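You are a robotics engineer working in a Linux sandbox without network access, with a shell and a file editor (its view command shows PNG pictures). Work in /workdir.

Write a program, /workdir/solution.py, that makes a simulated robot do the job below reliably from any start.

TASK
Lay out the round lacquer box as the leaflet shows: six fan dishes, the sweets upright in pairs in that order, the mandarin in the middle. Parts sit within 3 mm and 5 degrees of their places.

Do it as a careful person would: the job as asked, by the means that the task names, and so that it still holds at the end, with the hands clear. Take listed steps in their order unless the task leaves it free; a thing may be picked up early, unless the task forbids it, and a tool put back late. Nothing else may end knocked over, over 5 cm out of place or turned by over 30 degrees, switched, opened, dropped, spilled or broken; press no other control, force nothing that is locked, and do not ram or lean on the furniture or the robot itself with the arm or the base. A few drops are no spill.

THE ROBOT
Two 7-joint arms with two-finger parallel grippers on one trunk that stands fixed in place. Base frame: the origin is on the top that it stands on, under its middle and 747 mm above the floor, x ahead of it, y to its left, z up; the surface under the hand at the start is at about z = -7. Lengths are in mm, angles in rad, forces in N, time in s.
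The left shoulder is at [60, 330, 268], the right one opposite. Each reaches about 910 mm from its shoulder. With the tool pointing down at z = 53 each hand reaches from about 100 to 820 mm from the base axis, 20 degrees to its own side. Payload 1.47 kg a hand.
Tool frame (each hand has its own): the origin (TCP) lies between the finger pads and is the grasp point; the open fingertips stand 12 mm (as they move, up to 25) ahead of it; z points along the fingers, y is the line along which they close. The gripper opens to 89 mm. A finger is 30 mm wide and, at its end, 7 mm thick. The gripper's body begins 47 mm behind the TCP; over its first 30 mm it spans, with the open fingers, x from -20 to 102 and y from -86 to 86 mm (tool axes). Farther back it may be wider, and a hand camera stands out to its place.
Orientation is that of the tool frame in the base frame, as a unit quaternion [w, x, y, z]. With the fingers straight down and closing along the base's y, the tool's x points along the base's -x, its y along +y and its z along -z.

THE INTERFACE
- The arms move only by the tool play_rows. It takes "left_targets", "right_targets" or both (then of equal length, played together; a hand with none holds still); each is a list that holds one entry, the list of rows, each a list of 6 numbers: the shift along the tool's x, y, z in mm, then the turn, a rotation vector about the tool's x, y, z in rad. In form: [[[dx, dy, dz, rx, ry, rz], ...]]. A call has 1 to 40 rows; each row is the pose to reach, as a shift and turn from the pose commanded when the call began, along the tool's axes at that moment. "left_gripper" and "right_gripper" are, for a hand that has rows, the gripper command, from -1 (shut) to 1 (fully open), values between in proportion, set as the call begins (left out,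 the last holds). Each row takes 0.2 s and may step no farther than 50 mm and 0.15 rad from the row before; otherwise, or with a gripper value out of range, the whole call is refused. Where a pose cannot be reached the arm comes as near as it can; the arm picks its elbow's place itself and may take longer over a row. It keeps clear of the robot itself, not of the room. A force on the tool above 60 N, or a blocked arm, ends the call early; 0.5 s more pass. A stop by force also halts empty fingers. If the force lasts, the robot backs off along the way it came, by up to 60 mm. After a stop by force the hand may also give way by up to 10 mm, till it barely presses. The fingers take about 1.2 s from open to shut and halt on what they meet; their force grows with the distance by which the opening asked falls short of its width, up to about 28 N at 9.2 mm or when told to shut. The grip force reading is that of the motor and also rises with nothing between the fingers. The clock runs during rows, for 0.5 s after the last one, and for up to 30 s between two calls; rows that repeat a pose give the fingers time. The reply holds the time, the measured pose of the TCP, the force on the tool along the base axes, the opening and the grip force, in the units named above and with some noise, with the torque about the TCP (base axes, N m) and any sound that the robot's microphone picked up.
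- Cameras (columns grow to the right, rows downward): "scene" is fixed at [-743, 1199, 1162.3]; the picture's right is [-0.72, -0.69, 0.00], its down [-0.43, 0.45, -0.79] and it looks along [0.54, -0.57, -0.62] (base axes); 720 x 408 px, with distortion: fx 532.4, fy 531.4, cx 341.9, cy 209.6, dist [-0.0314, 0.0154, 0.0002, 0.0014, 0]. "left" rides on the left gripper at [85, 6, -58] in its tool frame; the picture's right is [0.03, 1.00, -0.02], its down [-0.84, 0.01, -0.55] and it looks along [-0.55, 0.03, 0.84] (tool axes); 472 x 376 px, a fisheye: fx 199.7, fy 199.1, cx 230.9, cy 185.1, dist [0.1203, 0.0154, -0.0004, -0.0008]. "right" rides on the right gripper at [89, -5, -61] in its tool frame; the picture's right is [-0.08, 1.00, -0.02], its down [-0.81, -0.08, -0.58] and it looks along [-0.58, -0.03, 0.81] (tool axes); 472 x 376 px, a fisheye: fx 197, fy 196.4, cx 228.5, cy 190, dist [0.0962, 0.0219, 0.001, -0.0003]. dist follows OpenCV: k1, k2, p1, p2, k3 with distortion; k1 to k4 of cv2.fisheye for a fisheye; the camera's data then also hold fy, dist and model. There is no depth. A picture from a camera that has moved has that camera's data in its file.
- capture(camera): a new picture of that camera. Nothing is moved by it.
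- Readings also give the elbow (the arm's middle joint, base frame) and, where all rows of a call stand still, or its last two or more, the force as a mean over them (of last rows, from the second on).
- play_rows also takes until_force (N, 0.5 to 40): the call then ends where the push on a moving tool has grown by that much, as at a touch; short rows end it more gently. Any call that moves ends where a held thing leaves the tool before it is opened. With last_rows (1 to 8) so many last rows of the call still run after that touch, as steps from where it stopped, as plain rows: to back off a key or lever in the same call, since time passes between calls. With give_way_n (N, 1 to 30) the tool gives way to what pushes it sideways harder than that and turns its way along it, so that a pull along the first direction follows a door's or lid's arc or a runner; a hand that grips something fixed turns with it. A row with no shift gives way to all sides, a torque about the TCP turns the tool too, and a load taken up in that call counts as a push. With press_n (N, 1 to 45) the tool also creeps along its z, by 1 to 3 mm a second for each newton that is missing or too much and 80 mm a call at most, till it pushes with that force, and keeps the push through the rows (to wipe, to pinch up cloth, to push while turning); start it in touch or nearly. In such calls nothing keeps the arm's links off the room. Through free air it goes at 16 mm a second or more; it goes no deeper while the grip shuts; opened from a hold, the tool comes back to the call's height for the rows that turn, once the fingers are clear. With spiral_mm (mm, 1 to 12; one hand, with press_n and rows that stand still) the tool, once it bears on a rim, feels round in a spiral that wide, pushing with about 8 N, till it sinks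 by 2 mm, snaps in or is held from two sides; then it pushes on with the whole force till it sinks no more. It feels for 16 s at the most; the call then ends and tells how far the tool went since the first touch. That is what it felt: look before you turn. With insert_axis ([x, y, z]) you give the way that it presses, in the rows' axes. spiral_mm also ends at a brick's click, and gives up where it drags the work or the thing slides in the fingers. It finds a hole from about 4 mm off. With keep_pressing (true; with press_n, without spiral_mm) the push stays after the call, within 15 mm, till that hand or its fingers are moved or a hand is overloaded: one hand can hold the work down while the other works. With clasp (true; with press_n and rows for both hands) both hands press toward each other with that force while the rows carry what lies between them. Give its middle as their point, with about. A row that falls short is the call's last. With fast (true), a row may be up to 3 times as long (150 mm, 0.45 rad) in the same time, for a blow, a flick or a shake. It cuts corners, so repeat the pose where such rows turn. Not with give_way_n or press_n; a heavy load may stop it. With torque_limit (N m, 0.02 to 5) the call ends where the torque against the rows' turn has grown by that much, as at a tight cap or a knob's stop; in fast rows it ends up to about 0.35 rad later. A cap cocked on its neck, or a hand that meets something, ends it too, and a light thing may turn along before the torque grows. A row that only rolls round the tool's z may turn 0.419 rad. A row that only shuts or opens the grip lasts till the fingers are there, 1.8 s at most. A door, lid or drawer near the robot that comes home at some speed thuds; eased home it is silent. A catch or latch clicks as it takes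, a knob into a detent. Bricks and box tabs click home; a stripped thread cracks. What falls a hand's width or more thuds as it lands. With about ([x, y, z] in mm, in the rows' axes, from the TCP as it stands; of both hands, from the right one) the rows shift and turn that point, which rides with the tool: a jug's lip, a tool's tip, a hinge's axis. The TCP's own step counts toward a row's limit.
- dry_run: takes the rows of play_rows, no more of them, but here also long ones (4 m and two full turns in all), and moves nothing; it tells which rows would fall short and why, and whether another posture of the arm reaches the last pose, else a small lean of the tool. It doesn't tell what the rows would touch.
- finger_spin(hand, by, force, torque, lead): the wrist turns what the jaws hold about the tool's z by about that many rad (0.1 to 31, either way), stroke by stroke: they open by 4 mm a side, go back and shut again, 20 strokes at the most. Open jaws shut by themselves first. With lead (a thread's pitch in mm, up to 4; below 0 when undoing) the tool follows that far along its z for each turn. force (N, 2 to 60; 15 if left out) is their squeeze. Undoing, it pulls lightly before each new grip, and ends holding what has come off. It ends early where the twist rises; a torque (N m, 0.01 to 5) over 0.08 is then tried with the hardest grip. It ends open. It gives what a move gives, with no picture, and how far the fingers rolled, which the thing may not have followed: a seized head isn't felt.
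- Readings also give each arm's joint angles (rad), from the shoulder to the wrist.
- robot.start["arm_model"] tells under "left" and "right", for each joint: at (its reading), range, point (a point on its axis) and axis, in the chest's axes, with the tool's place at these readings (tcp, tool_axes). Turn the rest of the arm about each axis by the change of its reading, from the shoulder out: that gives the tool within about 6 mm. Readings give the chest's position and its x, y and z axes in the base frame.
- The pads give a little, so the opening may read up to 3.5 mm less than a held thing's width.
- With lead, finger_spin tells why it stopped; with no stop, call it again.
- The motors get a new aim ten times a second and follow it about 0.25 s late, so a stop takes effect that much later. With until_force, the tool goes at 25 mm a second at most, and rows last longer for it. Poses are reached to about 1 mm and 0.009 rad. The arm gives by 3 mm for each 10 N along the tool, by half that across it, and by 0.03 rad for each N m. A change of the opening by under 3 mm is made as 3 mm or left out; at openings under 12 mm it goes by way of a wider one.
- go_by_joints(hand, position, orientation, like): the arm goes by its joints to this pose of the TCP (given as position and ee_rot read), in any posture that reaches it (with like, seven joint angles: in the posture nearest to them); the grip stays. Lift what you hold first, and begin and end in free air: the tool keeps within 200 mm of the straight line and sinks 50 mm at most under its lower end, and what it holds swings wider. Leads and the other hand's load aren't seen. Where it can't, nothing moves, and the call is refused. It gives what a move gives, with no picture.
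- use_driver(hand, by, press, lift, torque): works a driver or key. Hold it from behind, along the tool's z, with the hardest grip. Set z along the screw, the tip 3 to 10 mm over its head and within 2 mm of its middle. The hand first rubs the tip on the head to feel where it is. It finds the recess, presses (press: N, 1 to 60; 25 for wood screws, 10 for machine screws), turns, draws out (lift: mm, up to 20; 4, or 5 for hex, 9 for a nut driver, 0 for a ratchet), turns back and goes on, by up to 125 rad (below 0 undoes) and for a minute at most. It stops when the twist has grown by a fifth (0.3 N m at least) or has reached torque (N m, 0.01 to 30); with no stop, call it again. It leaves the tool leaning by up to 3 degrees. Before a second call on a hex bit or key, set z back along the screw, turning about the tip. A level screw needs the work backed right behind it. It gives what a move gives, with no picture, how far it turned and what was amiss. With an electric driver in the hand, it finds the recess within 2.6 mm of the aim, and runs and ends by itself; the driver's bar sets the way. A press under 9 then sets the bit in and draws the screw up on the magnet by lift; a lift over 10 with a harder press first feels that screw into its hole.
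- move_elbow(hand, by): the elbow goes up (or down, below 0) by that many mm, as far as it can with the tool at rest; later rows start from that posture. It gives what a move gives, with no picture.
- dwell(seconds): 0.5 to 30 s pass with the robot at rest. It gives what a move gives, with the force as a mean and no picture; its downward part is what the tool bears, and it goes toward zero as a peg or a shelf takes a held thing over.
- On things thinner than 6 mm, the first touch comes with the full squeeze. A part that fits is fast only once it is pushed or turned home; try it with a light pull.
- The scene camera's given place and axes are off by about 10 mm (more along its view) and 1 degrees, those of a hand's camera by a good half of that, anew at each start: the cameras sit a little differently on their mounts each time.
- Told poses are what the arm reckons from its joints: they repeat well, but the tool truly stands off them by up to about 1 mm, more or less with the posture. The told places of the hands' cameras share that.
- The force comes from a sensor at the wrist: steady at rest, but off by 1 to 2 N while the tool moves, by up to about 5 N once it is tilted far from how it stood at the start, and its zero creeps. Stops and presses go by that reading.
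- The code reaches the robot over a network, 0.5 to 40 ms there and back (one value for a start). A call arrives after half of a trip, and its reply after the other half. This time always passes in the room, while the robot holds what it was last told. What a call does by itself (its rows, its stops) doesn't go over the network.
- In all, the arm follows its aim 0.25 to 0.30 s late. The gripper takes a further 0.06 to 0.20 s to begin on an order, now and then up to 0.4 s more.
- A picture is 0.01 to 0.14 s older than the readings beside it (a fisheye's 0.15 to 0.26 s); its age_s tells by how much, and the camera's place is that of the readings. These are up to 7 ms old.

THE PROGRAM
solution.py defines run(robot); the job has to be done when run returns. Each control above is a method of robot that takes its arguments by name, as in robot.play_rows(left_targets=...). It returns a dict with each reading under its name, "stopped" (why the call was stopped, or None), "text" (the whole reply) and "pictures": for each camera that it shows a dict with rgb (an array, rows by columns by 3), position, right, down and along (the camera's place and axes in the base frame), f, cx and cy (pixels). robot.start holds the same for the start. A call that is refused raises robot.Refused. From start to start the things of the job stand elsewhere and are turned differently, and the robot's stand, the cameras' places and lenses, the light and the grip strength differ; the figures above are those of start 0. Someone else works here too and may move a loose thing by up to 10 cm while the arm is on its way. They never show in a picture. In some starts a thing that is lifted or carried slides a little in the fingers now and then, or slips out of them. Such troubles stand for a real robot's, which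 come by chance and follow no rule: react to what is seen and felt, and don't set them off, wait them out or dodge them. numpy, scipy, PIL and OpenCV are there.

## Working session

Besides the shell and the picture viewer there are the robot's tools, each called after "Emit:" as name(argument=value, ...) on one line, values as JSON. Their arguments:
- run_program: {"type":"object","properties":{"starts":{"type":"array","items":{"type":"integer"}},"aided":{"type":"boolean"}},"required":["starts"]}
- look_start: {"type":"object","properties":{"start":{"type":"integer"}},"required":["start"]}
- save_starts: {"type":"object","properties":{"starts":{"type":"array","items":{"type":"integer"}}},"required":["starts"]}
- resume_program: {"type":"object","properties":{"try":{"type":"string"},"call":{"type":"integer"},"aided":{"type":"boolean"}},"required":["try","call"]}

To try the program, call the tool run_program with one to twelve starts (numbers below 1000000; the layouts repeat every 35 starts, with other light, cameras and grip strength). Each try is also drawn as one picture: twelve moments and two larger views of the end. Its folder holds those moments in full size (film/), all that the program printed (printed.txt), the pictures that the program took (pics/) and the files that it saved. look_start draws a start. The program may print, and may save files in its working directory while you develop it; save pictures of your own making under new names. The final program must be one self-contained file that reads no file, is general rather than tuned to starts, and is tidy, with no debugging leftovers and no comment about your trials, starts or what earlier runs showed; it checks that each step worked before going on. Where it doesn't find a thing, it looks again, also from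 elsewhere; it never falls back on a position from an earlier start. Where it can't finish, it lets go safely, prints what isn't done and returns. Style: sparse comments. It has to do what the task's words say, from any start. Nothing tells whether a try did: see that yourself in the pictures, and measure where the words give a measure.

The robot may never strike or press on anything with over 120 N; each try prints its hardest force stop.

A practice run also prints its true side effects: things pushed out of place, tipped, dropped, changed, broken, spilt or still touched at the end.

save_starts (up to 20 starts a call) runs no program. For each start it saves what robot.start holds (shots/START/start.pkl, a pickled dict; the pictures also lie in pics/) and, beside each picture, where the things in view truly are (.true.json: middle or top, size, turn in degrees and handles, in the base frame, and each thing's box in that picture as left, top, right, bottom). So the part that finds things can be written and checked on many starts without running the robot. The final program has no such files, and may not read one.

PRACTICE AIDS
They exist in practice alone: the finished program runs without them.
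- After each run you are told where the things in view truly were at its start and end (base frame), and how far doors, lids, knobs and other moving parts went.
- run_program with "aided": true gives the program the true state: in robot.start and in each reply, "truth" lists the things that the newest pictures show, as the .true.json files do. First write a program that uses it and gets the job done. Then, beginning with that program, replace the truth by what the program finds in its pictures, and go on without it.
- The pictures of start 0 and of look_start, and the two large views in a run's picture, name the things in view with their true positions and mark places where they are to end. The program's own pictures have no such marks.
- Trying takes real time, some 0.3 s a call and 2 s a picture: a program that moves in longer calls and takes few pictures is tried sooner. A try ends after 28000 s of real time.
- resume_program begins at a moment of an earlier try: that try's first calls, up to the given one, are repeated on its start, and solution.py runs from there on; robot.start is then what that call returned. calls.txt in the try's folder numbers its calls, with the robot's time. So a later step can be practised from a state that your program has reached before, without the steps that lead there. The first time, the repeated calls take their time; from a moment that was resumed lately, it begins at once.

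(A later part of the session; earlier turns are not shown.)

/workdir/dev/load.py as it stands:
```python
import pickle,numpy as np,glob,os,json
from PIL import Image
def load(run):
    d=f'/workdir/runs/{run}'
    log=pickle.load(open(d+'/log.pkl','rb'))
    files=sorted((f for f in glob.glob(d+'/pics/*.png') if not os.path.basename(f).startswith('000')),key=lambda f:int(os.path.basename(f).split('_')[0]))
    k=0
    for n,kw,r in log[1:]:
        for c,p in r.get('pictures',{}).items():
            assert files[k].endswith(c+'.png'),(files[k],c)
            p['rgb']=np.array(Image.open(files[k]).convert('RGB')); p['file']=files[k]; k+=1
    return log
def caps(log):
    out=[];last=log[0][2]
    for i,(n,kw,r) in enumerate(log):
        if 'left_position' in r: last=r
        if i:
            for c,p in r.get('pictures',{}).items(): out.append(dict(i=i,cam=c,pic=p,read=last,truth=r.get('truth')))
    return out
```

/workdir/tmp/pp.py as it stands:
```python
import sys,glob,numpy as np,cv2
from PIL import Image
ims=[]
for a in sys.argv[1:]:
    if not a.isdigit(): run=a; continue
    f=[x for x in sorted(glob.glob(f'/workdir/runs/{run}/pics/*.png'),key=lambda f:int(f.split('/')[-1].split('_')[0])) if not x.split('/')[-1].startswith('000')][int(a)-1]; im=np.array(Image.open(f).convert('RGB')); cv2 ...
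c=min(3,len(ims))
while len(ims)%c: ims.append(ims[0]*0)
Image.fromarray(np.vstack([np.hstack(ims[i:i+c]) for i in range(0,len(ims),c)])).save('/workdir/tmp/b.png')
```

Emit:
run_program(starts=[24,30,15,29,11,23], aided=true)

```text
start 24: the program ran to its end; ended at 1954 s after 1166 calls; force stops 0; side effects: none; picture: runs/032_start24/film.png
truly, at the start (base frame, mm): round lacquer box middle [261.0, -348.0, 4.0], turned -81.0 degrees; fan dish middle [105.0, -130.0, 5.0], turned -13.0 degrees; fan dish middle [158.0, 57.0, 5.0], turned 74.0 degrees; fan dish middle [307.0, -113.0, 5.0], turned -95.0 degrees; fan dish middle [317.0, 22.0, 5.0], turned -122.0 degrees; fan dish middle [595.0, -85.0, 5.0], turned 106.0 degrees; fan dish middle [456.0, -8.0, 5.0], turned 84.0 degrees; sesame ball middle [112.0, -708.0, 12.0], turned -154.0 degrees; sesame ball middle [290.0, -634.0, 12.0], turned 127.0 degrees; green tea ball middle [239.0, -614.0, 12.0], turned 82.0 degrees; green tea ball middle [171.0, -632.0, 12.0], turned 148.0 degrees; cocoa cookie middle [266.0, -685.0, 7.0], turned 45.0 degrees; cocoa cookie middle [121.0, -588.0, 7.0], turned 154.0 degrees; rose coconut ball middle [307.0, -693.0, 12.0], turned 32.0 degrees; rose coconut ball middle [245.0, -572.0, 12.0], turned 171.0 degrees; almond cookie middle [112.0, -642.0, 7.0], turned -160.0 degrees
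truly, at the end (base frame, mm): round lacquer box middle [242.0, -360.0, 4.0], turned -79.0 degrees; fan dish middle [185.0, -411.0, 13.0], turned 132.0 degrees; fan dish middle [226.0, -285.0, 13.0], turned 12.0 degrees; fan dish middle [300.0, -308.0, 13.0], turned -48.0 degrees; fan dish middle [316.0, -384.0, 13.0], turned -108.0 degrees; fan dish middle [169.0, -337.0, 13.0], turned 72.0 degrees; fan dish middle [258.0, -435.0, 13.0], turned -168.0 degrees; sesame ball middle [278.0, -435.0, 20.0], turned 29.0 degrees; sesame ball middle [243.0, -442.0, 20.0], turned 53.0 degrees; green tea ball middle [325.0, -368.0, 20.0], turned 123.0 degrees; green tea ball middle [314.0, -402.0, 20.0], turned 112.0 degrees; cocoa cookie middle [288.0, -291.0, 15.0], turned -1.0 degrees; cocoa cookie middle [315.0, -321.0, 15.0], turned 84.0 degrees; rose coconut ball middle [207.0, -284.0, 20.0], turned -86.0 degrees; rose coconut ball middle [242.0, -278.0, 20.0], turned -74.0 degrees; almond cookie middle [172.0, -317.0, 15.0], turned 51.0 degrees
stopped in row 5 (right hand): the held thing left the tool; the commanded pose is now the measured one
stopped in row 5 (right hand): the held thing left the tool; the commanded pose is now the measured one
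d 0.4/1.5 0.4/1.7 0.3/1.6 0.2/1.5 0.1/2.1 0.8/1.2 s 1.6/3.9 1.2/2.5 g 1.4/2.7 1.3/1.2 c 1.3/0.4 2.1/3.4 r 1.5/2.9 1.9/1.7 a 0.3/0.7 0.5 t 1.6 1.2 m 1.4
calls 1167 pics 166 real 1754 s, robot 1697 s

start 30: the program ran to its end; ended at 1694 s after 1071 calls; force stops 0; side effects: none; picture: runs/032_start30/film.png
truly, at the start (base frame, mm): round lacquer box middle [240.0, -434.0, -1.0], turned -94.0 degrees; fan dish middle [193.0, -220.0, 1.0], turned 162.0 degrees; fan dish middle [123.0, -70.0, 1.0], turned 39.0 degrees; fan dish middle [341.0, -240.0, 1.0], turned -95.0 degrees; fan dish middle [402.0, -73.0, 1.0], turned -72.0 degrees; fan dish middle [441.0, -179.0, 1.0], turned -89.0 degrees; fan dish middle [602.0, -102.0, 1.0], turned 53.0 degrees; sesame ball middle [247.0, -636.0, 7.0], turned 82.0 degrees; sesame ball middle [190.0, -688.0, 7.0], turned -46.0 degrees; green tea ball middle [334.0, -755.0, 7.0], turned -132.0 degrees; green tea ball middle [359.0, -633.0, 7.0], turned 130.0 degrees; cocoa cookie middle [264.0, -696.0, 2.0], turned 158.0 degrees; cocoa cookie middle [211.0, -775.0, 2.0], turned 44.0 degrees; rose coconut ball middle [308.0, -690.0, 7.0], turned 134.0 degrees; rose coconut ball middle [305.0, -624.0, 7.0], turned -180.0 degrees; almond cookie middle [377.0, -675.0, 2.0], turned -136.0 degrees
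truly, at the end (base frame, mm): round lacquer box middle [237.0, -441.0, -1.0], turned -93.0 degrees; fan dish middle [172.0, -475.0, 8.0], turned 117.0 degrees; fan dish middle [239.0, -368.0, 8.0], turned -3.0 degrees; fan dish middle [301.0, -408.0, 8.0], turned -63.0 degrees; fan dish middle [233.0, -514.0, 8.0], turned 178.0 degrees; fan dish middle [298.0, -480.0, 8.0], turned -122.0 degrees; fan dish middle [176.0, -402.0, 8.0], turned 58.0 degrees; sesame ball middle [250.0, -518.0, 14.0], turned -36.0 degrees; sesame ball middle [215.0, -516.0, 14.0], turned 128.0 degrees; green tea ball middle [292.0, -495.0, 14.0], turned -95.0 degrees; green tea ball middle [310.0, -467.0, 14.0], turned 103.0 degrees; cocoa cookie middle [296.0, -392.0, 9.0], turned -147.0 degrees; cocoa cookie middle [312.0, -423.0, 9.0], turned 65.0 degrees; rose coconut ball middle [257.0, -365.0, 14.0], turned -143.0 degrees; rose coconut ball middle [222.0, -365.0, 14.0], turned -102.0 degrees; almond cookie middle [164.0, -416.0, 9.0], turned 25.0 degrees
the fingers met something beside the dish
the box was lost from sight
the green tea ball has not arrived
d 0.7/0.7 0.3/0.6 1.0/0.6 0.9/1.9 1.1/0.6 0.4/1.2 s 1.7/0.7 1.2/0.7 g 0.8/2.1 1.0/0.6 c 0.8/0.9 0.6/1.0 r 1.8/1.9 0.8/1.6 a 1.0 0.9/1.6 t 0.9 0.6 m 1.2
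calls 1072 pics 158 real 1524 s, robot 1474 s

start 15: the program ran to its end; ended at 1802 s after 1179 calls; force stops 0; side effects: none; picture: runs/032_start15/film.png
truly, at the start (base frame, mm): round lacquer box middle [254.0, -395.0, 1.0], turned 168.0 degrees; fan dish middle [234.0, -180.0, 3.0], turned -83.0 degrees; fan dish middle [218.0, 2.0, 3.0], turned -89.0 degrees; fan dish middle [331.0, -201.0, 3.0], turned -96.0 degrees; fan dish middle [318.0, -5.0, 3.0], turned -89.0 degrees; fan dish middle [479.0, -205.0, 3.0], turned -97.0 degrees; fan dish middle [438.0, -4.0, 3.0], turned 64.0 degrees; sesame ball middle [368.0, -584.0, 9.0], turned 18.0 degrees; sesame ball middle [370.0, -636.0, 9.0], turned -6.0 degrees; green tea ball middle [200.0, -720.0, 9.0], turned 175.0 degrees; green tea ball middle [299.0, -581.0, 9.0], turned -42.0 degrees; cocoa cookie middle [244.0, -677.0, 4.0], turned -92.0 degrees; cocoa cookie middle [290.0, -698.0, 4.0], turned 9.0 degrees; rose coconut ball middle [274.0, -649.0, 9.0], turned -57.0 degrees; rose coconut ball middle [245.0, -583.0, 9.0], turned 155.0 degrees; almond cookie middle [154.0, -675.0, 4.0], turned 52.0 degrees
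truly, at the end (base frame, mm): round lacquer box middle [243.0, -407.0, 1.0], turned 168.0 degrees; fan dish middle [292.0, -351.0, 10.0], turned -41.0 degrees; fan dish middle [219.0, -337.0, 10.0], turned 19.0 degrees; fan dish middle [315.0, -421.0, 10.0], turned -101.0 degrees; fan dish middle [170.0, -393.0, 10.0], turned 79.0 degrees; fan dish middle [267.0, -477.0, 10.0], turned -161.0 degrees; fan dish middle [194.0, -463.0, 10.0], turned 139.0 degrees; sesame ball middle [251.0, -486.0, 16.0], turned -140.0 degrees; sesame ball middle [285.0, -474.0, 16.0], turned -169.0 degrees; green tea ball middle [314.0, -438.0, 16.0], turned 180.0 degrees; green tea ball middle [320.0, -404.0, 16.0], turned -20.0 degrees; cocoa cookie middle [308.0, -360.0, 11.0], turned -172.0 degrees; cocoa cookie middle [281.0, -338.0, 11.0], turned -34.0 degrees; rose coconut ball middle [234.0, -330.0, 16.0], turned -11.0 degrees; rose coconut ball middle [202.0, -340.0, 16.0], turned -69.0 degrees; almond cookie middle [164.0, -411.0, 11.0], turned 121.0 degrees
stopped in row 5 (right hand): the held thing left the tool; the commanded pose is now the measured one
the dish is not squarely in the fingers
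the box was lost from sight
the box was lost from sight
the box was lost from sight
the box was lost from sight
d 0.6/1.2 0.9/1.4 0.9/1.2 0.8/1.2 0.7/1.6 0.5/1.2 s 0.9/1.1 1.2/1.5 g 0.3/2.6 1.0/2.7 c 1.1/1.6 1.8/0.5 r 0.7/2.8T180 0.9/0.9 a 0.4 1.4/2.6 t 1.5 0.9 m 0.9
calls 1180 pics 182 real 1663 s, robot 1606 s

start 29: the program ran to its end; ended at 1601 s after 969 calls; force stops 0; side effects: none; picture: runs/032_start29/film.png
truly, at the start (base frame, mm): round lacquer box middle [304.0, -468.0, 3.0], turned -108.0 degrees; fan dish middle [163.0, -339.0, 4.0], turned -83.0 degrees; fan dish middle [194.0, -158.0, 4.0], turned 0.0 degrees; fan dish middle [318.0, -283.0, 4.0], turned -80.0 degrees; fan dish middle [310.0, -47.0, 4.0], turned -16.0 degrees; fan dish middle [412.0, -262.0, 4.0], turned -97.0 degrees; fan dish middle [436.0, -85.0, 4.0], turned 143.0 degrees; sesame ball middle [221.0, -729.0, 11.0], turned -87.0 degrees; sesame ball middle [379.0, -708.0, 11.0], turned -55.0 degrees; green tea ball middle [260.0, -781.0, 11.0], turned 172.0 degrees; green tea ball middle [240.0, -657.0, 11.0], turned -143.0 degrees; cocoa cookie middle [306.0, -779.0, 6.0], turned -104.0 degrees; cocoa cookie middle [153.0, -710.0, 6.0], turned -155.0 degrees; rose coconut ball middle [166.0, -789.0, 11.0], turned -3.0 degrees; rose coconut ball middle [290.0, -627.0, 11.0], turned -171.0 degrees; almond cookie middle [348.0, -753.0, 6.0], turned 136.0 degrees
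truly, at the end (base frame, mm): round lacquer box middle [304.0, -464.0, 3.0], turned -104.0 degrees; fan dish middle [250.0, -411.0, 12.0], turned 46.0 degrees; fan dish middle [324.0, -390.0, 12.0], turned -14.0 degrees; fan dish middle [378.0, -444.0, 12.0], turned -74.0 degrees; fan dish middle [231.0, -484.0, 12.0], turned 107.0 degrees; fan dish middle [359.0, -517.0, 12.0], turned -134.0 degrees; fan dish middle [286.0, -538.0, 12.0], turned 166.0 degrees; sesame ball middle [269.0, -537.0, 18.0], turned -113.0 degrees; sesame ball middle [303.0, -546.0, 18.0], turned -64.0 degrees; green tea ball middle [375.0, -508.0, 18.0], turned -151.0 degrees; green tea ball middle [350.0, -533.0, 18.0], turned -123.0 degrees; cocoa cookie middle [376.0, -425.0, 14.0], turned -84.0 degrees; cocoa cookie middle [386.0, -460.0, 14.0], turned -63.0 degrees; rose coconut ball middle [342.0, -392.0, 18.0], turned 134.0 degrees; rose coconut ball middle [307.0, -383.0, 18.0], turned -169.0 degrees; almond cookie middle [261.0, -396.0, 14.0], turned 64.0 degrees
the dish does not go into its place
the dish does not go into its place
the rose coconut ball has not arrived
d 1.2/0.8 0.7/0.4 0.3/1.2 0.5/1.5 0.5/1.3 0.7/1.4 s 1.4/2.4 1.1/0.5 g 1.4/1.2 1.6/1.7 c 0.7/0.4 0.7/0.9 r 0.5/1.5 1.4/2.0 a 1.1/2.1 0.9 t 0.9 0.8 m 1.5
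calls 970 pics 139 real 1361 s, robot 1305 s

start 11: the program ran to its end; ended at 1478 s after 931 calls; force stops 0; side effects: none; picture: runs/032_start11/film.png
truly, at the start (base frame, mm): round lacquer box middle [296.0, -356.0, 1.0], turned -99.0 degrees; fan dish middle [210.0, -89.0, 3.0], turned -19.0 degrees; fan dish middle [88.0, 100.0, 3.0], turned 178.0 degrees; fan dish middle [330.0, -157.0, 3.0], turned -104.0 degrees; fan dish middle [334.0, -3.0, 3.0], turned -94.0 degrees; fan dish middle [422.0, -140.0, 3.0], turned -108.0 degrees; fan dish middle [468.0, -26.0, 3.0], turned -86.0 degrees; sesame ball middle [327.0, -568.0, 9.0], turned -163.0 degrees; sesame ball middle [387.0, -570.0, 9.0], turned 127.0 degrees; green tea ball middle [192.0, -615.0, 9.0], turned 90.0 degrees; green tea ball middle [394.0, -621.0, 9.0], turned 97.0 degrees; cocoa cookie middle [309.0, -678.0, 4.0], turned -108.0 degrees; cocoa cookie middle [368.0, -682.0, 4.0], turned -167.0 degrees; rose coconut ball middle [231.0, -547.0, 9.0], turned 18.0 degrees; rose coconut ball middle [240.0, -612.0, 9.0], turned 113.0 degrees; almond cookie middle [329.0, -620.0, 4.0], turned -51.0 degrees
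truly, at the end (base frame, mm): round lacquer box middle [285.0, -347.0, 1.0], turned -109.0 degrees; fan dish middle [310.0, -268.0, 11.0], turned -18.0 degrees; fan dish middle [229.0, -285.0, 11.0], turned 42.0 degrees; fan dish middle [338.0, -410.0, 11.0], turned -139.0 degrees; fan dish middle [257.0, -425.0, 11.0], turned 162.0 degrees; fan dish middle [366.0, -332.0, 11.0], turned -79.0 degrees; fan dish middle [203.0, -362.0, 11.0], turned 101.0 degrees; sesame ball middle [238.0, -422.0, 18.0], turned 110.0 degrees; sesame ball middle [273.0, -435.0, 18.0], turned -11.0 degrees; green tea ball middle [325.0, -425.0, 18.0], turned 6.0 degrees; green tea ball middle [355.0, -401.0, 18.0], turned -5.0 degrees; cocoa cookie middle [372.0, -350.0, 12.0], turned 161.0 degrees; cocoa cookie middle [365.0, -312.0, 12.0], turned -66.0 degrees; rose coconut ball middle [293.0, -258.0, 18.0], turned 122.0 degrees; rose coconut ball middle [330.0, -270.0, 18.0], turned -157.0 degrees; almond cookie middle [242.0, -270.0, 12.0], turned 108.0 degrees
the box was lost from sight
the dish is not squarely in the fingers
the arm fell short
d 0.4/1.0 0.4/1.4 0.5/0.9 1.5/2.1 1.1/1.8 0.4/1.0 s 0.8/0.3 1.2/2.7 g 1.3/1.8 1.5/2.6 c 1.3/1.8 1.1/1.6 r 1.7/2.7 1.3/1.4 a 1.9/1.9 1.4 t 1.6 1.4 m 1.0
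calls 932 pics 131 real 1323 s, robot 1278 s

start 23: the program ran to its end; ended at 1294 s after 760 calls; force stops 0; side effects: none; picture: runs/032_start23/film.png
truly, at the start (base frame, mm): round lacquer box middle [310.0, -271.0, 5.0], turned -6.0 degrees; fan dish middle [249.0, -60.0, 6.0], turned -73.0 degrees; fan dish middle [146.0, 49.0, 6.0], turned -153.0 degrees; fan dish middle [341.0, -93.0, 6.0], turned -78.0 degrees; fan dish middle [272.0, 79.0, 6.0], turned -90.0 degrees; fan dish middle [470.0, 1.0, 6.0], turned -69.0 degrees; fan dish middle [507.0, 123.0, 6.0], turned -10.0 degrees; sesame ball middle [277.0, -565.0, 12.0], turned -44.0 degrees; sesame ball middle [306.0, -501.0, 12.0], turned -86.0 degrees; green tea ball middle [312.0, -632.0, 12.0], turned 174.0 degrees; green tea ball middle [362.0, -626.0, 12.0], turned 59.0 degrees; cocoa cookie middle [355.0, -490.0, 7.0], turned -132.0 degrees; cocoa cookie middle [131.0, -634.0, 7.0], turned -20.0 degrees; rose coconut ball middle [138.0, -560.0, 12.0], turned -115.0 degrees; rose coconut ball middle [233.0, -571.0, 12.0], turned -46.0 degrees; almond cookie middle [125.0, -490.0, 7.0], turned -2.0 degrees
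truly, at the end (base frame, mm): round lacquer box middle [308.0, -270.0, 5.0], turned 111.0 degrees; fan dish middle [229.0, -257.0, 14.0], turned 81.0 degrees; fan dish middle [336.0, -344.0, 14.0], turned -159.0 degrees; fan dish middle [280.0, -195.0, 14.0], turned 20.0 degrees; fan dish middle [358.0, -208.0, 14.0], turned -39.0 degrees; fan dish middle [386.0, -282.0, 14.0], turned -98.0 degrees; fan dish middle [258.0, -331.0, 14.0], turned 141.0 degrees; sesame ball middle [346.0, -193.0, 21.0], turned 78.0 degrees; sesame ball middle [374.0, -217.0, 21.0], turned -40.0 degrees; green tea ball middle [261.0, -198.0, 21.0], turned 169.0 degrees; green tea ball middle [295.0, -184.0, 21.0], turned 104.0 degrees; cocoa cookie middle [229.0, -237.0, 16.0], turned -138.0 degrees; cocoa cookie middle [223.0, -275.0, 16.0], turned 62.0 degrees; rose coconut ball middle [241.0, -323.0, 21.0], turned -18.0 degrees; rose coconut ball middle [269.0, -345.0, 21.0], turned 34.0 degrees; almond cookie middle [356.0, -334.0, 24.0], turned 147.0 degrees
the almond cookie does not go into its place
no grasp is in reach
no grasp is in reach
no grasp is in reach
no grasp is in reach
no grasp is in reach
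Giving up: a almond cookie could not be placed
Not done: rose coconut ball, 1 of 2 not in place
Not done: almond cookie, 1 of 2 not in place
Not done: taro swirl puff, 2 of 2 not in place
Not done: mandarin, 1 of 1 not in place
d 0.9/0.3 0.7/1.0 0.5/0.8 0.9/0.7 0.4/0.5 0.3/0.6 s 0.9/1.2 0.7/0.9 g 0.8/2.1 0.4/1.6 c 0.7/1.1 0.1/0.9 r 1.1/0.6 11.2/2.3 a 1.1 -/6.6T50 t - - m -
calls 761 pics 101 real 1141 s, robot 1046 s
```

```bash
cd /workdir && for r in 24 30 15 29 11 23; do echo == $r; grep -E "TURN|PRINT" runs/032_start$r/notes.txt | sed -E 's/ +/ /g' | cut -c1-150; done
```

```text
== 24
104/p23 PRINT Trying again: stopped in row 5 (right hand): the held thing left the tool; the commanded pose is now the measured one
220/p37 TURN -2.09 dish right 0.00 [ 322.2 -299.1 40.9 5.3 0. ] (2,) [ 272.8 -425.7 40.9 3.7 0. ] [ 0. 1.1 -34.3] 72.83
294/p45 PRINT Trying again: stopped in row 5 (right hand): the held thing left the tool; the commanded pose is now the measured one
342/p50 TURN -2.09 dish right 0.00 [ 316.1 -298.6 41.2 5.3 0. ] (4,) [ 273.2 -427.6 41.2 3.8 0. ] [ 0. 1.1 -34.3] 72.83
529/p79 TURN -2.09 dish right 2.00 [ 311.1 -296.1 41.1 5.4 0. ] (0,) [ 274.9 -427.5 41.1 3.8 0. ] [ 0. 1.1 -34.3] 72.83
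753/p108 TURN -2.09 dish right 2.00 [ 305.2 -294.8 41.7 5.4 0. ] (2,) [ 276. -427.9 41.7 3.9 0. ] [ 0. 1.1 -34.3] 72.83
982/p138 TURN -2.09 dish right 2.00 [ 300.6 -294.8 41.5 5.4 0. ] (4,) [ 277. -428.3 41.5 3.9 0. ] [ 0. 1.1 -34.3] 72.83
1050/p147 TURN -2.10 dish right 2.00 [ 294.2 -294.3 41.3 5.5 0. ] (0,) [ 278.4 -429.8 41.3 4. 0. ] [ 0. 1.1 -34.3] 72.83
1079/p151 TURN -0.30 dish right 2.00 [ 281.1 -429.1 41.7 4. 0. ] (0,) [ 258.6 -436.4 41.7 3.8 0. ] [ 0. 1.1 -34.3] 72.83
== 30
146/p34 PRINT Trying again: the fingers met something beside the dish
203/p42 TURN -1.83 dish right 0.00 [ 306.1 -401.2 42. 5.5 0. ] (2,) [ 255.6 -507. 42. 4.1 0. ] [ 0. 1. -34.2] 69.46
288/p52 TURN -2.09 dish right 0.00 [ 293.2 -385.8 41.5 5.7 0. ] (4,) [ 256.2 -508.7 41.5 4.1 0. ] [ 0. 1. -34.2] 69.46
316/p56 PRINT Trying again: the box was lost from sight
438/p71 TURN -2.09 dish right 2.00 [ 292.4 -384.5 41.6 5.7 0. ] (0,) [ 258.1 -508.5 41.6 4.1 0. ] [ 0. 1. -34.2] 69.46
534/p84 PRINT Trying again: the green tea ball has not arrived
655/p101 TURN -2.09 dish right 2.00 [ 288.8 -385.1 42. 2.6 0. ] (2,) [ 259.6 -508.7 42. 1. 0. ] [ 0. -1. -34.2] 69.46
879/p131 TURN -2.09 dish right 2.00 [ 287.3 -383.8 41.5 2.7 0. ] (4,) [ 261.2 -508.3 41.5 1.1 0. ] [ 0. -1. -34.2] 69.46
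987/p145 TURN -2.10 dish right 2.00 [ 283.8 -381.5 41.7 2.7 0. ] (0,) [ 263.5 -508.5 41.7 1.1 0. ] [ 0. -1. -34.2] 69.46
1016/p149 TURN -0.48 dish right 2.00 [ 279.4 -381.9 41.9 2.7 0. ] (2,) [ 301.4 -408.7 41.9 2.3 0. ] [ 0. -1. -34.2] 69.46
== 15
189/p39 TURN -2.09 dish right 0.00 [ 303.7 -338.6 41.5 5.6 0. ] (2,) [ 277.2 -466.7 41.5 4. 0. ] [ 0. 1. -34.2] 70.55
227/p44 PRINT Trying again: stopped in row 5 (right hand): the held thing left the tool; the commanded pose is now the measured one
272/p50 PRINT Trying again: the dish is not squarely in the fingers
307/p55 TURN -2.09 dish right 0.00 [ 299.4 -337.6 40.8 5.6 0. ] (4,) [ 278.6 -467.1 40.8 4.1 0. ] [ 0. 1. -34.2] 70.55
335/p59 PRINT Trying again: the box was lost from sight
344/p61 PRINT Trying again: the box was lost from sight
353/p63 PRINT Trying again: the box was lost from sight
360/p65 PRINT Trying again: the box was lost from sight
369/p67 PRINT Trying again: the box was lost from sight
378/p69 PRINT Trying again: the box was lost from sight
385/p71 PRINT Trying again: the box was lost from sight
392/p73 PRINT Trying again: the box was lost from sight
501/p88 TURN -2.09 dish right 2.00 [ 295.9 -336.6 41. 5.7 0. ] (0,) [ 280.5 -467.1 41. 4.1 0. ] [ 0. 1. -34.2] 70.55
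698/p114 TURN -2.09 dish right 2.00 [ 292.4 -337.4 40.8 5.7 0. ] (2,) [ 281.1 -468.1 40.8 4.1 0. ] [ 0. 1. -34.2] 70.55
797/p127 PRINT Trying again: the rose coconut ball has not arrived
957/p150 TURN -2.09 dish right 2.00 [ 288.1 -338.5 41.1 2.6 0. ] (4,) [ 281.4 -469.5 41.1 1. 0. ] [ 0. -1. -34.2] 70.55
1066/p164 TURN -2.10 dish right 2.00 [ 282.5 -338.4 41.5 2.6 0. ] (0,) [ 281.4 -469.5 41.5 1.1 0. ] [ 0. -1. -34.2] 70.55
1095/p168 TURN -0.26 dish right 2.00 [ 319. -402. 41.1 1.9 0. ] (1,) [ 317.2 -421.5 41.1 1.7 0. ] [ 0. -1. -34.2] 70.55
== 29
240/p46 PRINT Trying again: the dish does not go into its place
275/p49 PRINT Trying again: the dish does not go into its place
618/p92 PRINT Trying again: the rose coconut ball has not arrived
745/p109 TURN 1.31 dish right 0.00 [ 230.4 -486.3 41.3 2.6 0. ] (5,) [ 304.2 -546.2 41.3 3.9 0. ] [ 0. 1.1 -34.3] 72.78
890/p128 TURN -1.30 dish right 2.00 [ 303. -547. 42.3 3.8 0. ] (5,) [ 229.2 -486.7 42.3 2.6 0. ] [ 0. 1.1 -34.3] 72.78
== 11
182/p34 TURN 2.09 dish right 0.00 [ 281.9 -439.8 42.9 3.5 0. ] (0,) [ 374.2 -325.9 42.9 5.1 0. ] [ 0. 1.1 -34.4] 77.44
212/p38 PRINT Trying again: the box was lost from sight
230/p41 PRINT Trying again: the dish is not squarely in the fingers
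271/p46 PRINT Trying again: the arm fell short
510/p76 TURN 2.09 dish right 0.00 [ 279.9 -437. 42.1 3.4 0. ] (4,) [ 374.7 -325.2 42.1 5.1 0. ] [ 0. 1.1 -34.4] 77.44
836/p117 TURN 2.10 dish right 2.00 [ 356.2 -407.3 42.8 4.2 0. ] (3,) [ 310.8 -267.1 42.8 5.8 0. ] [ 0. 1.1 -34.4] 77.44
== 23
217/p37 TURN 0.79 dish right 0.00 [ 358.8 -204.4 41.6 5.3 0. ] (2,) [ 298.1 -189.9 41.6 5.9 0. ] [ 0. 1.1 -34.4] 74.76
606/p86 TURN 1.31 dish right 0.00 [ 319.8 -351.1 41.4 3.4 0. ] (5,) [ 388.8 -280.2 41.4 4.4 0. ] [ 0. 1.1 -34.4] 74.76
695/p97 PRINT Trying again: the almond cookie does not go into its place
721/p101 PRINT Trying again: no grasp is in reach
723/p101 PRINT Trying again: no grasp is in reach
726/p101 PRINT Trying again: no grasp is in reach
728/p101 PRINT Trying again: no grasp is in reach
731/p101 PRINT Trying again: no grasp is in reach
733/p101 PRINT Trying again: no grasp is in reach
736/p101 PRINT Trying again: no grasp is in reach
738/p101 PRINT Trying again: no grasp is in reach
741/p101 PRINT Trying again: no grasp is in reach
743/p101 PRINT Trying again: no grasp is in reach
746/p101 PRINT Trying again: no grasp is in reach
748/p101 PRINT Trying again: no grasp is in reach
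751/p101 PRINT Trying again: no grasp is in reach
753/p101 PRINT Trying again: no grasp is in reach
756/p101 PRINT Trying again: no grasp is in reach
757/p101 PRINT Giving up: a almond cookie could not be placed
760/p101 PRINT Not done: rose coconut ball, 1 of 2 not in place
760/p101 PRINT Not done: almond cookie, 1 of 2 not in place
760/p101 PRINT Not done: taro swirl puff, 2 of 2 not in place
760/p101 PRINT Not done: mandarin, 1 of 1 not in place
```

```bash
cd /workdir && cat dev/off.py; cat tmp/q3.py; cat tmp/k5.py
```

```text
# offline harness: loads src modules and builds Views from logs
import sys,glob,pickle,types; sys.path.insert(0,'/workdir/dev')
from load import *
from PIL import Image
for _f in sorted(glob.glob('/workdir/src/*.py')): exec(compile(open(_f).read(),_f,'exec'),globals())
np.set_printoptions(precision=2,suppress=True,linewidth=190)
def fakehand(start,name):
    q=start[name+'_ee_rot']; R=Rotation.from_quat([*q[1:],q[0]]).as_matrix(); p,A=camera_place(start['pictures'][name])
    return types.SimpleNamespace(name=name,mount=(R.T@(p-start[name+'_position']),R.T@A),mount_error=np.zeros(6),opening=88.7,base=np.array([60,330 if name=='left' else -330,0.]),wood=np.zeros(2),table=-5.0)
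def views(run,cal=None):
    L=load(run); H={n:fakehand(L[0][2],n) for n in('left','right')}; V=[]
    if cal:
        for n in H: H[n].mount_error=np.array(cal.get(n,np.zeros(6)))
    for c in caps(L):
        if c['cam']=='scene': continue
        h=H[c['cam']]; h.opening=c['read'][c['cam']+'_width']; v=View(c['pic'],h); v.truth=c['truth']; v.i=c['i']; v.read=c['read']; V.append(v)
    return L,H,V
def tile(ims,path='/workdir/tmp/b.png',cols=4,scale=1):
    ims=[np.ascontiguousarray(np.clip(i if i.ndim==3 else np.dstack([i]*3),0,255).astype(np.uint8)) for i in ims]
    if scale!=1: ims=[cv2.resize(i,None,fx=scale,fy=scale,interpolation=cv2.INTER_AREA if scale<1 else cv2.INTER_CUBIC) for i in ims]
    Hh=max(i.shape[0] for i in ims);W=max(i.shape[1] for i in ims)
    ims=[np.pad(i,((0,Hh-i.shape[0]),(0,W-i.shape[1]),(0,0))) for i in ims]
    while len(ims)%cols: ims.append(ims[0]*0)
    Image.fromarray(np.vstack([np.hstack(ims[i:i+cols]) for i in range(0,len(ims),cols)])).save(path)
def cal011(s):
    c=pickle.load(open('/workdir/tmp/cal.pkl','rb')); return {n:c[s,n][:6] for n in('left','right') if (s,n) in c}
def setup011(s):
    c=pickle.load(open('/workdir/tmp/cal2.pkl','rb')); L,H,V=views(f'011_start{s}',{n:c[s,n][:6] for n in('left','right') if (s,n) in c})
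    x=c.get((s,'left'),c[s,'right']); B=Box(x[6:9],x[9],x[10])
    for n in H: H[n].wood=wood_chroma([v for v in V if v.hand.name==n],B)
    S=[v for n in H for v in [w for w in V if w.hand.name==n][:3]]
    return L,H,V,S,B
def truths(V,key):
    out=[]
    for v in V:
        for t in v.truth or []:
            if any(k in t['name'] for k in key) and 'centre' in t and not any(o['name']==t['name'] and np.hypot(*(np.array(o['centre'])-t['centre'])[:2])<5 for o in out): out.append(t)
    return out
def dish_truth(t):
    s=t['size'][0]/106.4; yaw=np.radians(t['yaw']+90); return Thing('dish',np.r_[t['centre'][:2],t['foot_top_z'][0]]+(DISH_MIDDLE-79.3)*s*unit(yaw),yaw)
def obj(d):
    if d is None: return None
    d=dict(d); return globals()[d.pop('cls')](**d)
def dataset(name):
    D=pickle.load(open(f'/workdir/data/{name}.pkl' if os.path.exists(f'/workdir/data/{name}.pkl') else f'/workdir/runs/{name}/data.pkl','rb')); L=load(name); H={n:types.SimpleNamespace(**h) for n,h in D['hands'].items()}; V=[]
    for v in D['views']:
        h=H[v['hand']]; h.opening=v['opening']; r=L[v['i']][2]; w=View(r['pictures'][h.name],h); w.truth=r.get('truth'); w.i=v['i']; V.append(w)
    for k in('hand','track','box','detect'):
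        for e in D[k]:
            e['n']=e['v'][0]+1; e['v']=[V[i] for i in e['v']]
            for f in('was','now','box'):
                if f in e: e[f]=obj(e[f])
            for f in('past','things','held'):
                if f in e: e[f]=[obj(x) for x in e[f]]
        D[k]=[types.SimpleNamespace(**e) for e in D[k]]
    D['views']=V; D['log']=L; D['hands']=H
    return types.SimpleNamespace(**D)
def overlay(v,pts,crop=None,zoom=3,colors=((0,255,0),(255,0,255),(0,200,255)),mask=True):
    im=v.rgb*(0.6+0.4*v.unhidden[...,None]) if mask else v.rgb
    im=cv2.resize(im,None,fx=zoom,fy=zoom,interpolation=cv2.INTER_CUBIC); P=[]
    for p,c in zip(pts,colors):
        q=(v.pixels(p)+0.5)*zoom-0.5; P.append(q)
        for x,y in q: cv2.circle(im,(int(round(x)),int(round(y))),1,c,-1)
    if crop:
        c=(P[0].min(0)+P[0].max(0))/2; w,h=crop if isinstance(crop,tuple) else (crop,crop)
        im=cv2.getRectSubPix(np.clip(im,0,255).astype(np.uint8),(w,h),(float(c[0]),float(c[1])))
    return im
def sil(t,v): return t.at+silhouette(t,v)[0] if t.kind!='dish' else t.at+t.scale*turned(RIM_POINTS,t.yaw)
def runs(*a): return sorted(f for x in a for f in os.listdir('/workdir/runs') if f==x or f.startswith(x) and '_' not in x)
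exec(open('/workdir/dev/off.py').read())
def show(run,a,b,name):
    L=load(run)
    for i in range(a,b):
        n,k,r=L[i]
        if n!='play_rows': continue
        h='right' if 'right_targets' in k else 'left'
        p=np.array(r[h+'_position']); R=Rotation.from_quat(np.roll(r[h+'_ee_rot'],-1)).as_matrix()
        T=[t for t in r['truth'] if name in t['name'] and 'centre' in t and span(np.array(t['centre'])-p)<25]
        g=k.get(h+'_gripper')
        print(i,g and round((g+1)*44.35,1),p[2],r[h+'_width'],r[h+'_finger_force'],r[h+'_force'][2],(r['stopped'] or '')[30:50],T and (((np.array(T[0]['centre'])-p)@R).round(1),T[0]['foot_top_z'],T[0]['yaw'],T[0]['tilt']))
show(sys.argv[1],int(sys.argv[2]),int(sys.argv[3]),sys.argv[4])
exec(open('/workdir/dev/off.py').read())
# final truth of all parts in the box frame (radial, tangential) and the program's estimate
np.set_printoptions(precision=1); A=[]; V=os.environ.get('V')
for name in runs(*sys.argv[1:]):
    f=f'/workdir/runs/{name}/data.pkl'; D=pickle.load(open(f if os.path.exists(f) else f'/workdir/data/{name}.pkl','rb')); L=pickle.load(open(f'/workdir/runs/{name}/log.pkl','rb'))
    e=[e for e in D['box'] if len(e['v'])==1][-1]; T=next(r['truth'] for n,k,r in L[D['views'][e['v'][0]]['i']::-1] if r.get('truth') and n=='capture')
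    b=[t for t in T if 'lacquer' in t['name']][0]; E=obj(e['now']); B=Box(np.r_[b['centre'][:2],0],E.yaw+wrapped(np.radians(b['yaw']+90)-np.pi/2-E.yaw,SIXTH),b['size'][0]/240)
    sc=[float(x) for x in re.findall(r'mount.* s([\d.]+)',open(f'/workdir/runs/{name}/notes.txt').read())][2::3]
    o=f'{name} ds%{(np.array(sc)/B.scale-1)*100}'; last={t['id']:t for t in D['track'] if len(t['v'])==1 and t['ok']}; rows=[]
    for t in last.values():
        x=obj(t['now']); Ex=obj(t['box'])
        if x.kind in SWEETS and x.place:
            c=[np.r_[u['centre'][:2],0] for u in T if u['name']==x.kind and span(np.array(u['centre'])-B.place(x.place).at)<10]
            if c:
                g=B.place(x.place); tr=turned(c[0]-g.at,-g.yaw)[:2]; h=Ex.place(x.place); es=turned(x.at-h.at,-h.yaw)[:2]; rows.append((*tr,*es,g.yaw,x.place[0]))
    if len(rows)<6: print(o); continue
    r=np.array(rows); d=r[:,2:4]-r[:,:2]; y=r[:,4]
    M=np.r_[np.c_[np.cos(y),np.sin(y),0*y,1+0*y],np.c_[-np.sin(y),np.cos(y),1+0*y,0*y]]; p=np.linalg.lstsq(M,d.T.ravel(),rcond=None)[0]
    print(o,'max true %.1f'%span(r[:,:2]).max(),'common(x,y,tang,rad)',p,'resid %.2f'%(d.T.ravel()-M@p).std()); A+=rows
A=np.array(A); print('true mean',A[:,:2].mean(0),'sd',A[:,:2].std(0),'est-true sd',(A[:,2:4]-A[:,:2]).std(0))
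for c in range(5): a=A[A[:,5]==c]; print(SWEETS[c][:5],'true',a[:,:2].mean(0),'est',a[:,2:4].mean(0),end='; ')
```

```bash
cd /workdir && W=150 ./nt 032_start23 640 725; python tmp/q3.py 032_start23 676 704 almond; python tmp/pp.py 032_start23 95 96 97 98 99 100
```

```text
641/p91 grip 30.03 29.90 0.80
644/p92 box True 0.67 E[-0.7 -0.2 -0.2] 6.3deg
645/p92 held False
646/p92 lower 0.35 [-0.4 1.2 0.2] None
648/p92 lower 2.95 [-0.7 1.3 0.9] stop4
651/p92 grip 33.13 33.10 0.10
656/p93 box True 0.70 E[-0.7 0.8 -0.8] 6.4deg
656/p93 track dish False 0.63 E[8. 4.4 -0.8] 7.0deg
656/p93 track rose True 1.00 2.17 0.54 E[-0.5 0.1 -0.8]
656/p93 track almon True 1.00 1.17 0.18 
656/p93 MISS almon (4, -1) True [-1.5 -0.3] 
657/p93 PUSH almon right 1.01 [339.7 -365.2 39.8 3.6 0.] (4, -1) [340.5 -367.6 39.8 3.6 0.] [8. -19. -29.] 70.07
661/p94 box True 0.69 E[-0.8 0.7 -0.4] 6.2deg
661/p94 track dish False 0.64 E[7.8 4.2 -0.4] 6.9deg
661/p94 track rose True 0.90 2.29 0.58 E[-1.1 -0.3 -0.4]
661/p94 track almon True 1.00 1.14 0.19 
661/p94 MISS almon (4, -1) True [-1.7 -0.2] 
663/p94 lower 0.87 [-0.6 1.3 0.5] None
669/p95 box True 0.68 E[-0.6 0.6 -0.5] 6.5deg
669/p95 track dish False 0.60 E[8.4 4.2 -0.5] 7.2deg
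669/p95 track rose True 0.81 2.23 0.58 E[-0.9 -0.6 -0.5]
669/p95 track almon True 1.00 1.19 0.18 
669/p95 MISS almon (4, -1) True [-0.9 -0.6] 
670/p95 PLAN almon right 2.17 [123.5 -491.1 39.1 5.5 0.3] (4, 1) [359.7 -332.4 47.3 0.6 0.3] [-0. 0. -34.9] 46.03
674/p96 track almon True 0.86 1.34 0.16 E[-0.6 -0.1 0.7]
676/p96 lower 0.61 [0. 1.1 0.4] None
678/p96 grip 30.03 30.40 0.40
683/p97 box True 0.74 E[0. 0.7 0.4] 7.0deg
684/p97 held (array([-0.4, 0. , -0.7]), 0)
685/p97 lower -0.63 [-1.2 0.9 0.1] None
687/p97 lower 11.87 [-1.3 1. 0.5] stop3
691/p97 lower 12.27 [-1.6 1. 0.5] stop3
695/p97 lower 12.07 [-1.4 0.9 0.6] stop3
695/p97 PRINT Trying again: the almond cookie does not go into its place
702/p97 lower 0.31 [0.3 0.8 0.6] None
704/p97 grip 33.13 33.10 0.10
712/p99 detect almond cookie (array([124.4, -490.1, 4.2]), 150) unseen a ['t1.00[340.7 -541.9 4.2]', 't0.90[229.5 -491.2 4.2]']
719/p101 detect almond cookie (array([360. , -333.1, 58.3]), 150) unseen ['t1.00[340.7 -541.9 4.2]', 't0.90[229.5 -491.2 4.2]', 'a0.89[367.8 -183.5 12
721/p101 straighten [0.5 -0.6 -0. 2.4 -0. 1.1 0.]
721/p101 PRINT Trying again: no grasp is in reach
723/p101 straighten [0.5 -0.6 -0. 2.4 -0. 1.1 0.]
723/p101 PRINT Trying again: no grasp is in reach
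676 None 35.2 46.0 0.0 0.4  (array([-9.1,  0.3, 26.7]), [-1.0, 16.0], -2.0, 0)
677 30.0 35.2 30.4 0.4 0.5  (array([-9.4, -0.6, 26.6]), [-1.0, 16.0], -2.0, 0)
678 None 35.2 30.4 0.4 0.5  (array([-9.4, -0.6, 26.6]), [-1.0, 16.0], -2.0, 0)
679 None 78.2 30.4 0.4 0.2  (array([-9. , -0.8, 26.7]), [42.0, 59.0], -2.0, 0)
680 None 77.6 30.4 0.3 0.6  (array([-8.9, -0.3, 26.1]), [41.0, 59.0], 65.0, 0)
681 None 77.3 30.4 0.0 -0.2  (array([-8.5,  0.6, 26. ]), [41.0, 58.0], -74.0, 0)
682 None 78.3 30.4 0.4 0.2  (array([-9. , -0.1, 26.9]), [42.0, 59.0], 147.0, 0)
684 None 78.2 30.4 0.6 -0.1  (array([-9. ,  0.2, 26.7]), [42.0, 59.0], 147.0, 0)
685 None 59.1 29.9 0.2 0.1  (array([-7.9,  0.8, 34.5]), [3.0, 44.0], 147.0, 51)
686 None 53.6 29.9 0.0 0.7  the force on the to (array([-5.5,  0.7, 29.5]), [3.0, 44.0], 147.0, 51)
687 None 53.6 29.9 0.1 0.5  the force on the to (array([-5.5,  0.8, 29.5]), [3.0, 44.0], 147.0, 51)
688 None 56.8 29.9 0.0 0.2  (array([-7. ,  0.6, 32.4]), [3.0, 44.0], 147.0, 51)
689 None 56.7 29.9 0.1 0.4  (array([-7.4, -0.3, 32.1]), [3.0, 44.0], 147.0, 51)
690 None 54.0 29.9 0.0 0.9  the force on the to (array([-6. ,  0.3, 29.7]), [3.0, 44.0], 147.0, 51)
691 None 54.0 29.9 0.0 0.5  the force on the to (array([-6. ,  0.4, 29.7]), [3.0, 44.0], 147.0, 51)
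692 None 57.1 29.9 0.0 0.0  (array([-6.9,  0.4, 32.7]), [3.0, 44.0], 147.0, 51)
693 None 57.0 29.9 0.0 0.2  (array([-7.1,  1.9, 32.5]), [3.0, 44.0], 147.0, 51)
694 None 53.7 29.9 0.0 0.9  the force on the to (array([-6.6,  1.2, 29.2]), [3.0, 44.0], 147.0, 50)
695 None 53.8 29.9 0.0 0.6  the force on the to (array([-6.7,  1.3, 29.3]), [3.0, 44.0], 147.0, 50)
696 None 78.0 29.9 0.0 0.1  (array([-15. ,   1.1,  52. ]), [3.0, 44.0], 147.0, 50)
697 None 78.4 29.9 0.0 0.0  (array([-22.5,   1.4,  49.7]), [3.0, 44.0], 147.0, 50)
698 None 77.9 29.9 0.2 0.6  (array([-16.2,  -3. ,  51.5]), [3.0, 44.0], 147.0, 50)
699 None 77.9 29.9 0.1 0.7  []
700 None 56.1 29.9 0.1 0.6  []
701 None 34.9 29.9 0.2 0.7 : the force on the t []
702 None 34.9 29.9 0.1 0.6  []
703 33.1 34.9 33.1 0.0 0.7  []
```

View /workdir/tmp/b.png

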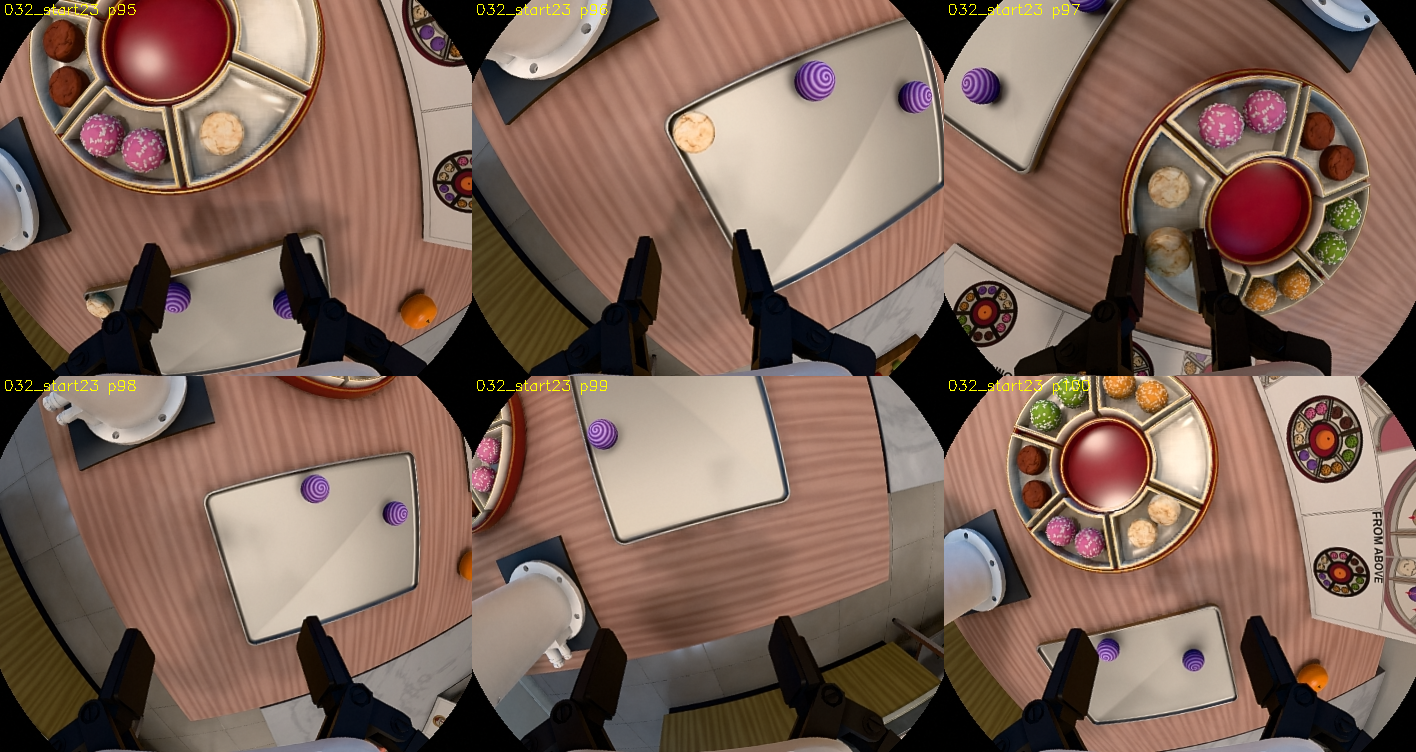

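```bash
cd /workdir && W=150 ./nt 032_start23 606 640; echo;  W=150 ./nt 032_start15 307 410 | head -60
```

```text
606/p86 TURN 1.31 dish right 0.00 [319.8 -351.1 41.4 3.4 0.] (5,) [388.8 -280.2 41.4 4.4 0.] [0. 1.1 -34.4] 74.76
610/p87 box True 0.94 E[-1.4 0.2 -0.8] -0.3deg
610/p87 track dish True 1.00 E[-0.5 0.3 -0.8] 0.1deg
610/p87 MISS dish (5,) True [0.2 0.2] E[-0.5 0.3 -0.8] 0.1deg
612/p87 lower -0.37 [-0.4 1.1 0.3] None
614/p87 grip 50.76 60.70 25.00
620/p88 box True 0.92 E[-0.3 -0.2 -0.4] 0.0deg
623/p88 grip 68.76 69.20 0.00
632/p90 box True 0.67 E[-0.1 0.4 -0.8] 5.6deg
633/p90 PLAN almon right 1.08 [210.6 -611.2 37.5 5.5 0.] (4, -1) [334.3 -346.9 45.4 3.6 0.] [8. 0. -33.3] 46.03
637/p91 track almon True 1.00 1.45 0.19 
639/p91 lower -0.50 [-0.4 1.2 0.4] None

307/p55 TURN -2.09 dish right 0.00 [299.4 -337.6 40.8 5.6 0.] (4,) [278.6 -467.1 40.8 4.1 0.] [0. 1. -34.2] 70.55
311/p56 box True 0.91 E[0.1 -0.2 -0.2] 0.7deg
311/p56 track dish True 1.00 E[-0.2 -0.5 -0.7] -0.0deg
311/p56 MISS dish (4,) True [0.3 0.4] E[-0.2 -0.5 -0.7] -0.0deg
313/p56 lower 0.58 [-0.1 -0.2 -0.5] None
315/p56 grip 46.55 57.20 24.20
323/p57 box True 0.76 E[-0.6 -0.6 0.2] -0.2deg
326/p57 grip 64.55 65.20 0.10
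335/p59 box False 0.15 E[75.3 -9.2 -0.2] 1.0deg
335/p59 PRINT Trying again: the box was lost from sight
344/p61 box False 0.15 E[75.3 -9.2 -0.2] 1.0deg
344/p61 box False 0.25 E[70.5 -8.5 -6.] -11.2deg
344/p61 PRINT Trying again: the box was lost from sight
353/p63 box False 0.13 E[70.5 -8.5 -6.] -11.2deg
353/p63 box False 0.15 E[70.9 -8.7 -3.3] -4.4deg
353/p63 PRINT Trying again: the box was lost from sight
360/p65 box False 0.16 E[70.9 -8.7 -3.3] -4.4deg
360/p65 box False 0.25 E[71.5 -9.8 -3.3] -10.5deg
360/p65 PRINT Trying again: the box was lost from sight
363/p65 straighten [0.5 -0.6 -0. 2.4 -0. 1.1 0.]
369/p67 box False 0.22 E[71.5 -9.8 -3.3] -10.5deg
369/p67 box False 0.27 E[69.7 -9.3 -3.3] -12.7deg
369/p67 PRINT Trying again: the box was lost from sight
372/p67 straighten [0.5 -0.6 -0. 2.4 -0. 1.1 0.]
378/p69 box False 0.25 E[69.7 -9.3 -3.3] -12.7deg
378/p69 box False 0.29 E[69.3 -9.6 -7.6] -7.3deg
378/p69 PRINT Trying again: the box was lost from sight
385/p71 box False 0.28 E[69.3 -9.6 -7.6] -7.3deg
385/p71 box False 0.22 E[70.3 -9.2 -2.9] 3.7deg
385/p71 PRINT Trying again: the box was lost from sight
392/p73 box False 0.26 E[70.3 -9.2 -2.9] 3.7deg
392/p73 box False 0.27 E[71.4 -9.2 -3.2] -11.1deg
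392/p73 PRINT Trying again: the box was lost from sight
399/p75 box True 0.94 E[-0.1 -1.1 0.1] -0.0deg
400/p75 PLAN dish right 0.71 [436.2 -3.5 34.2 3.5 0.] (5,) [324.8 -407.4 41. 1.7 0.] [0. -1. -34.2] 70.55
404/p76 track dish True 1.00 E[-0.7 -0.3 0.8] 0.5deg
406/p76 lower -0.02 [-0.2 0. -0.4] None
408/p76 grip 46.55 57.20 25.40
```

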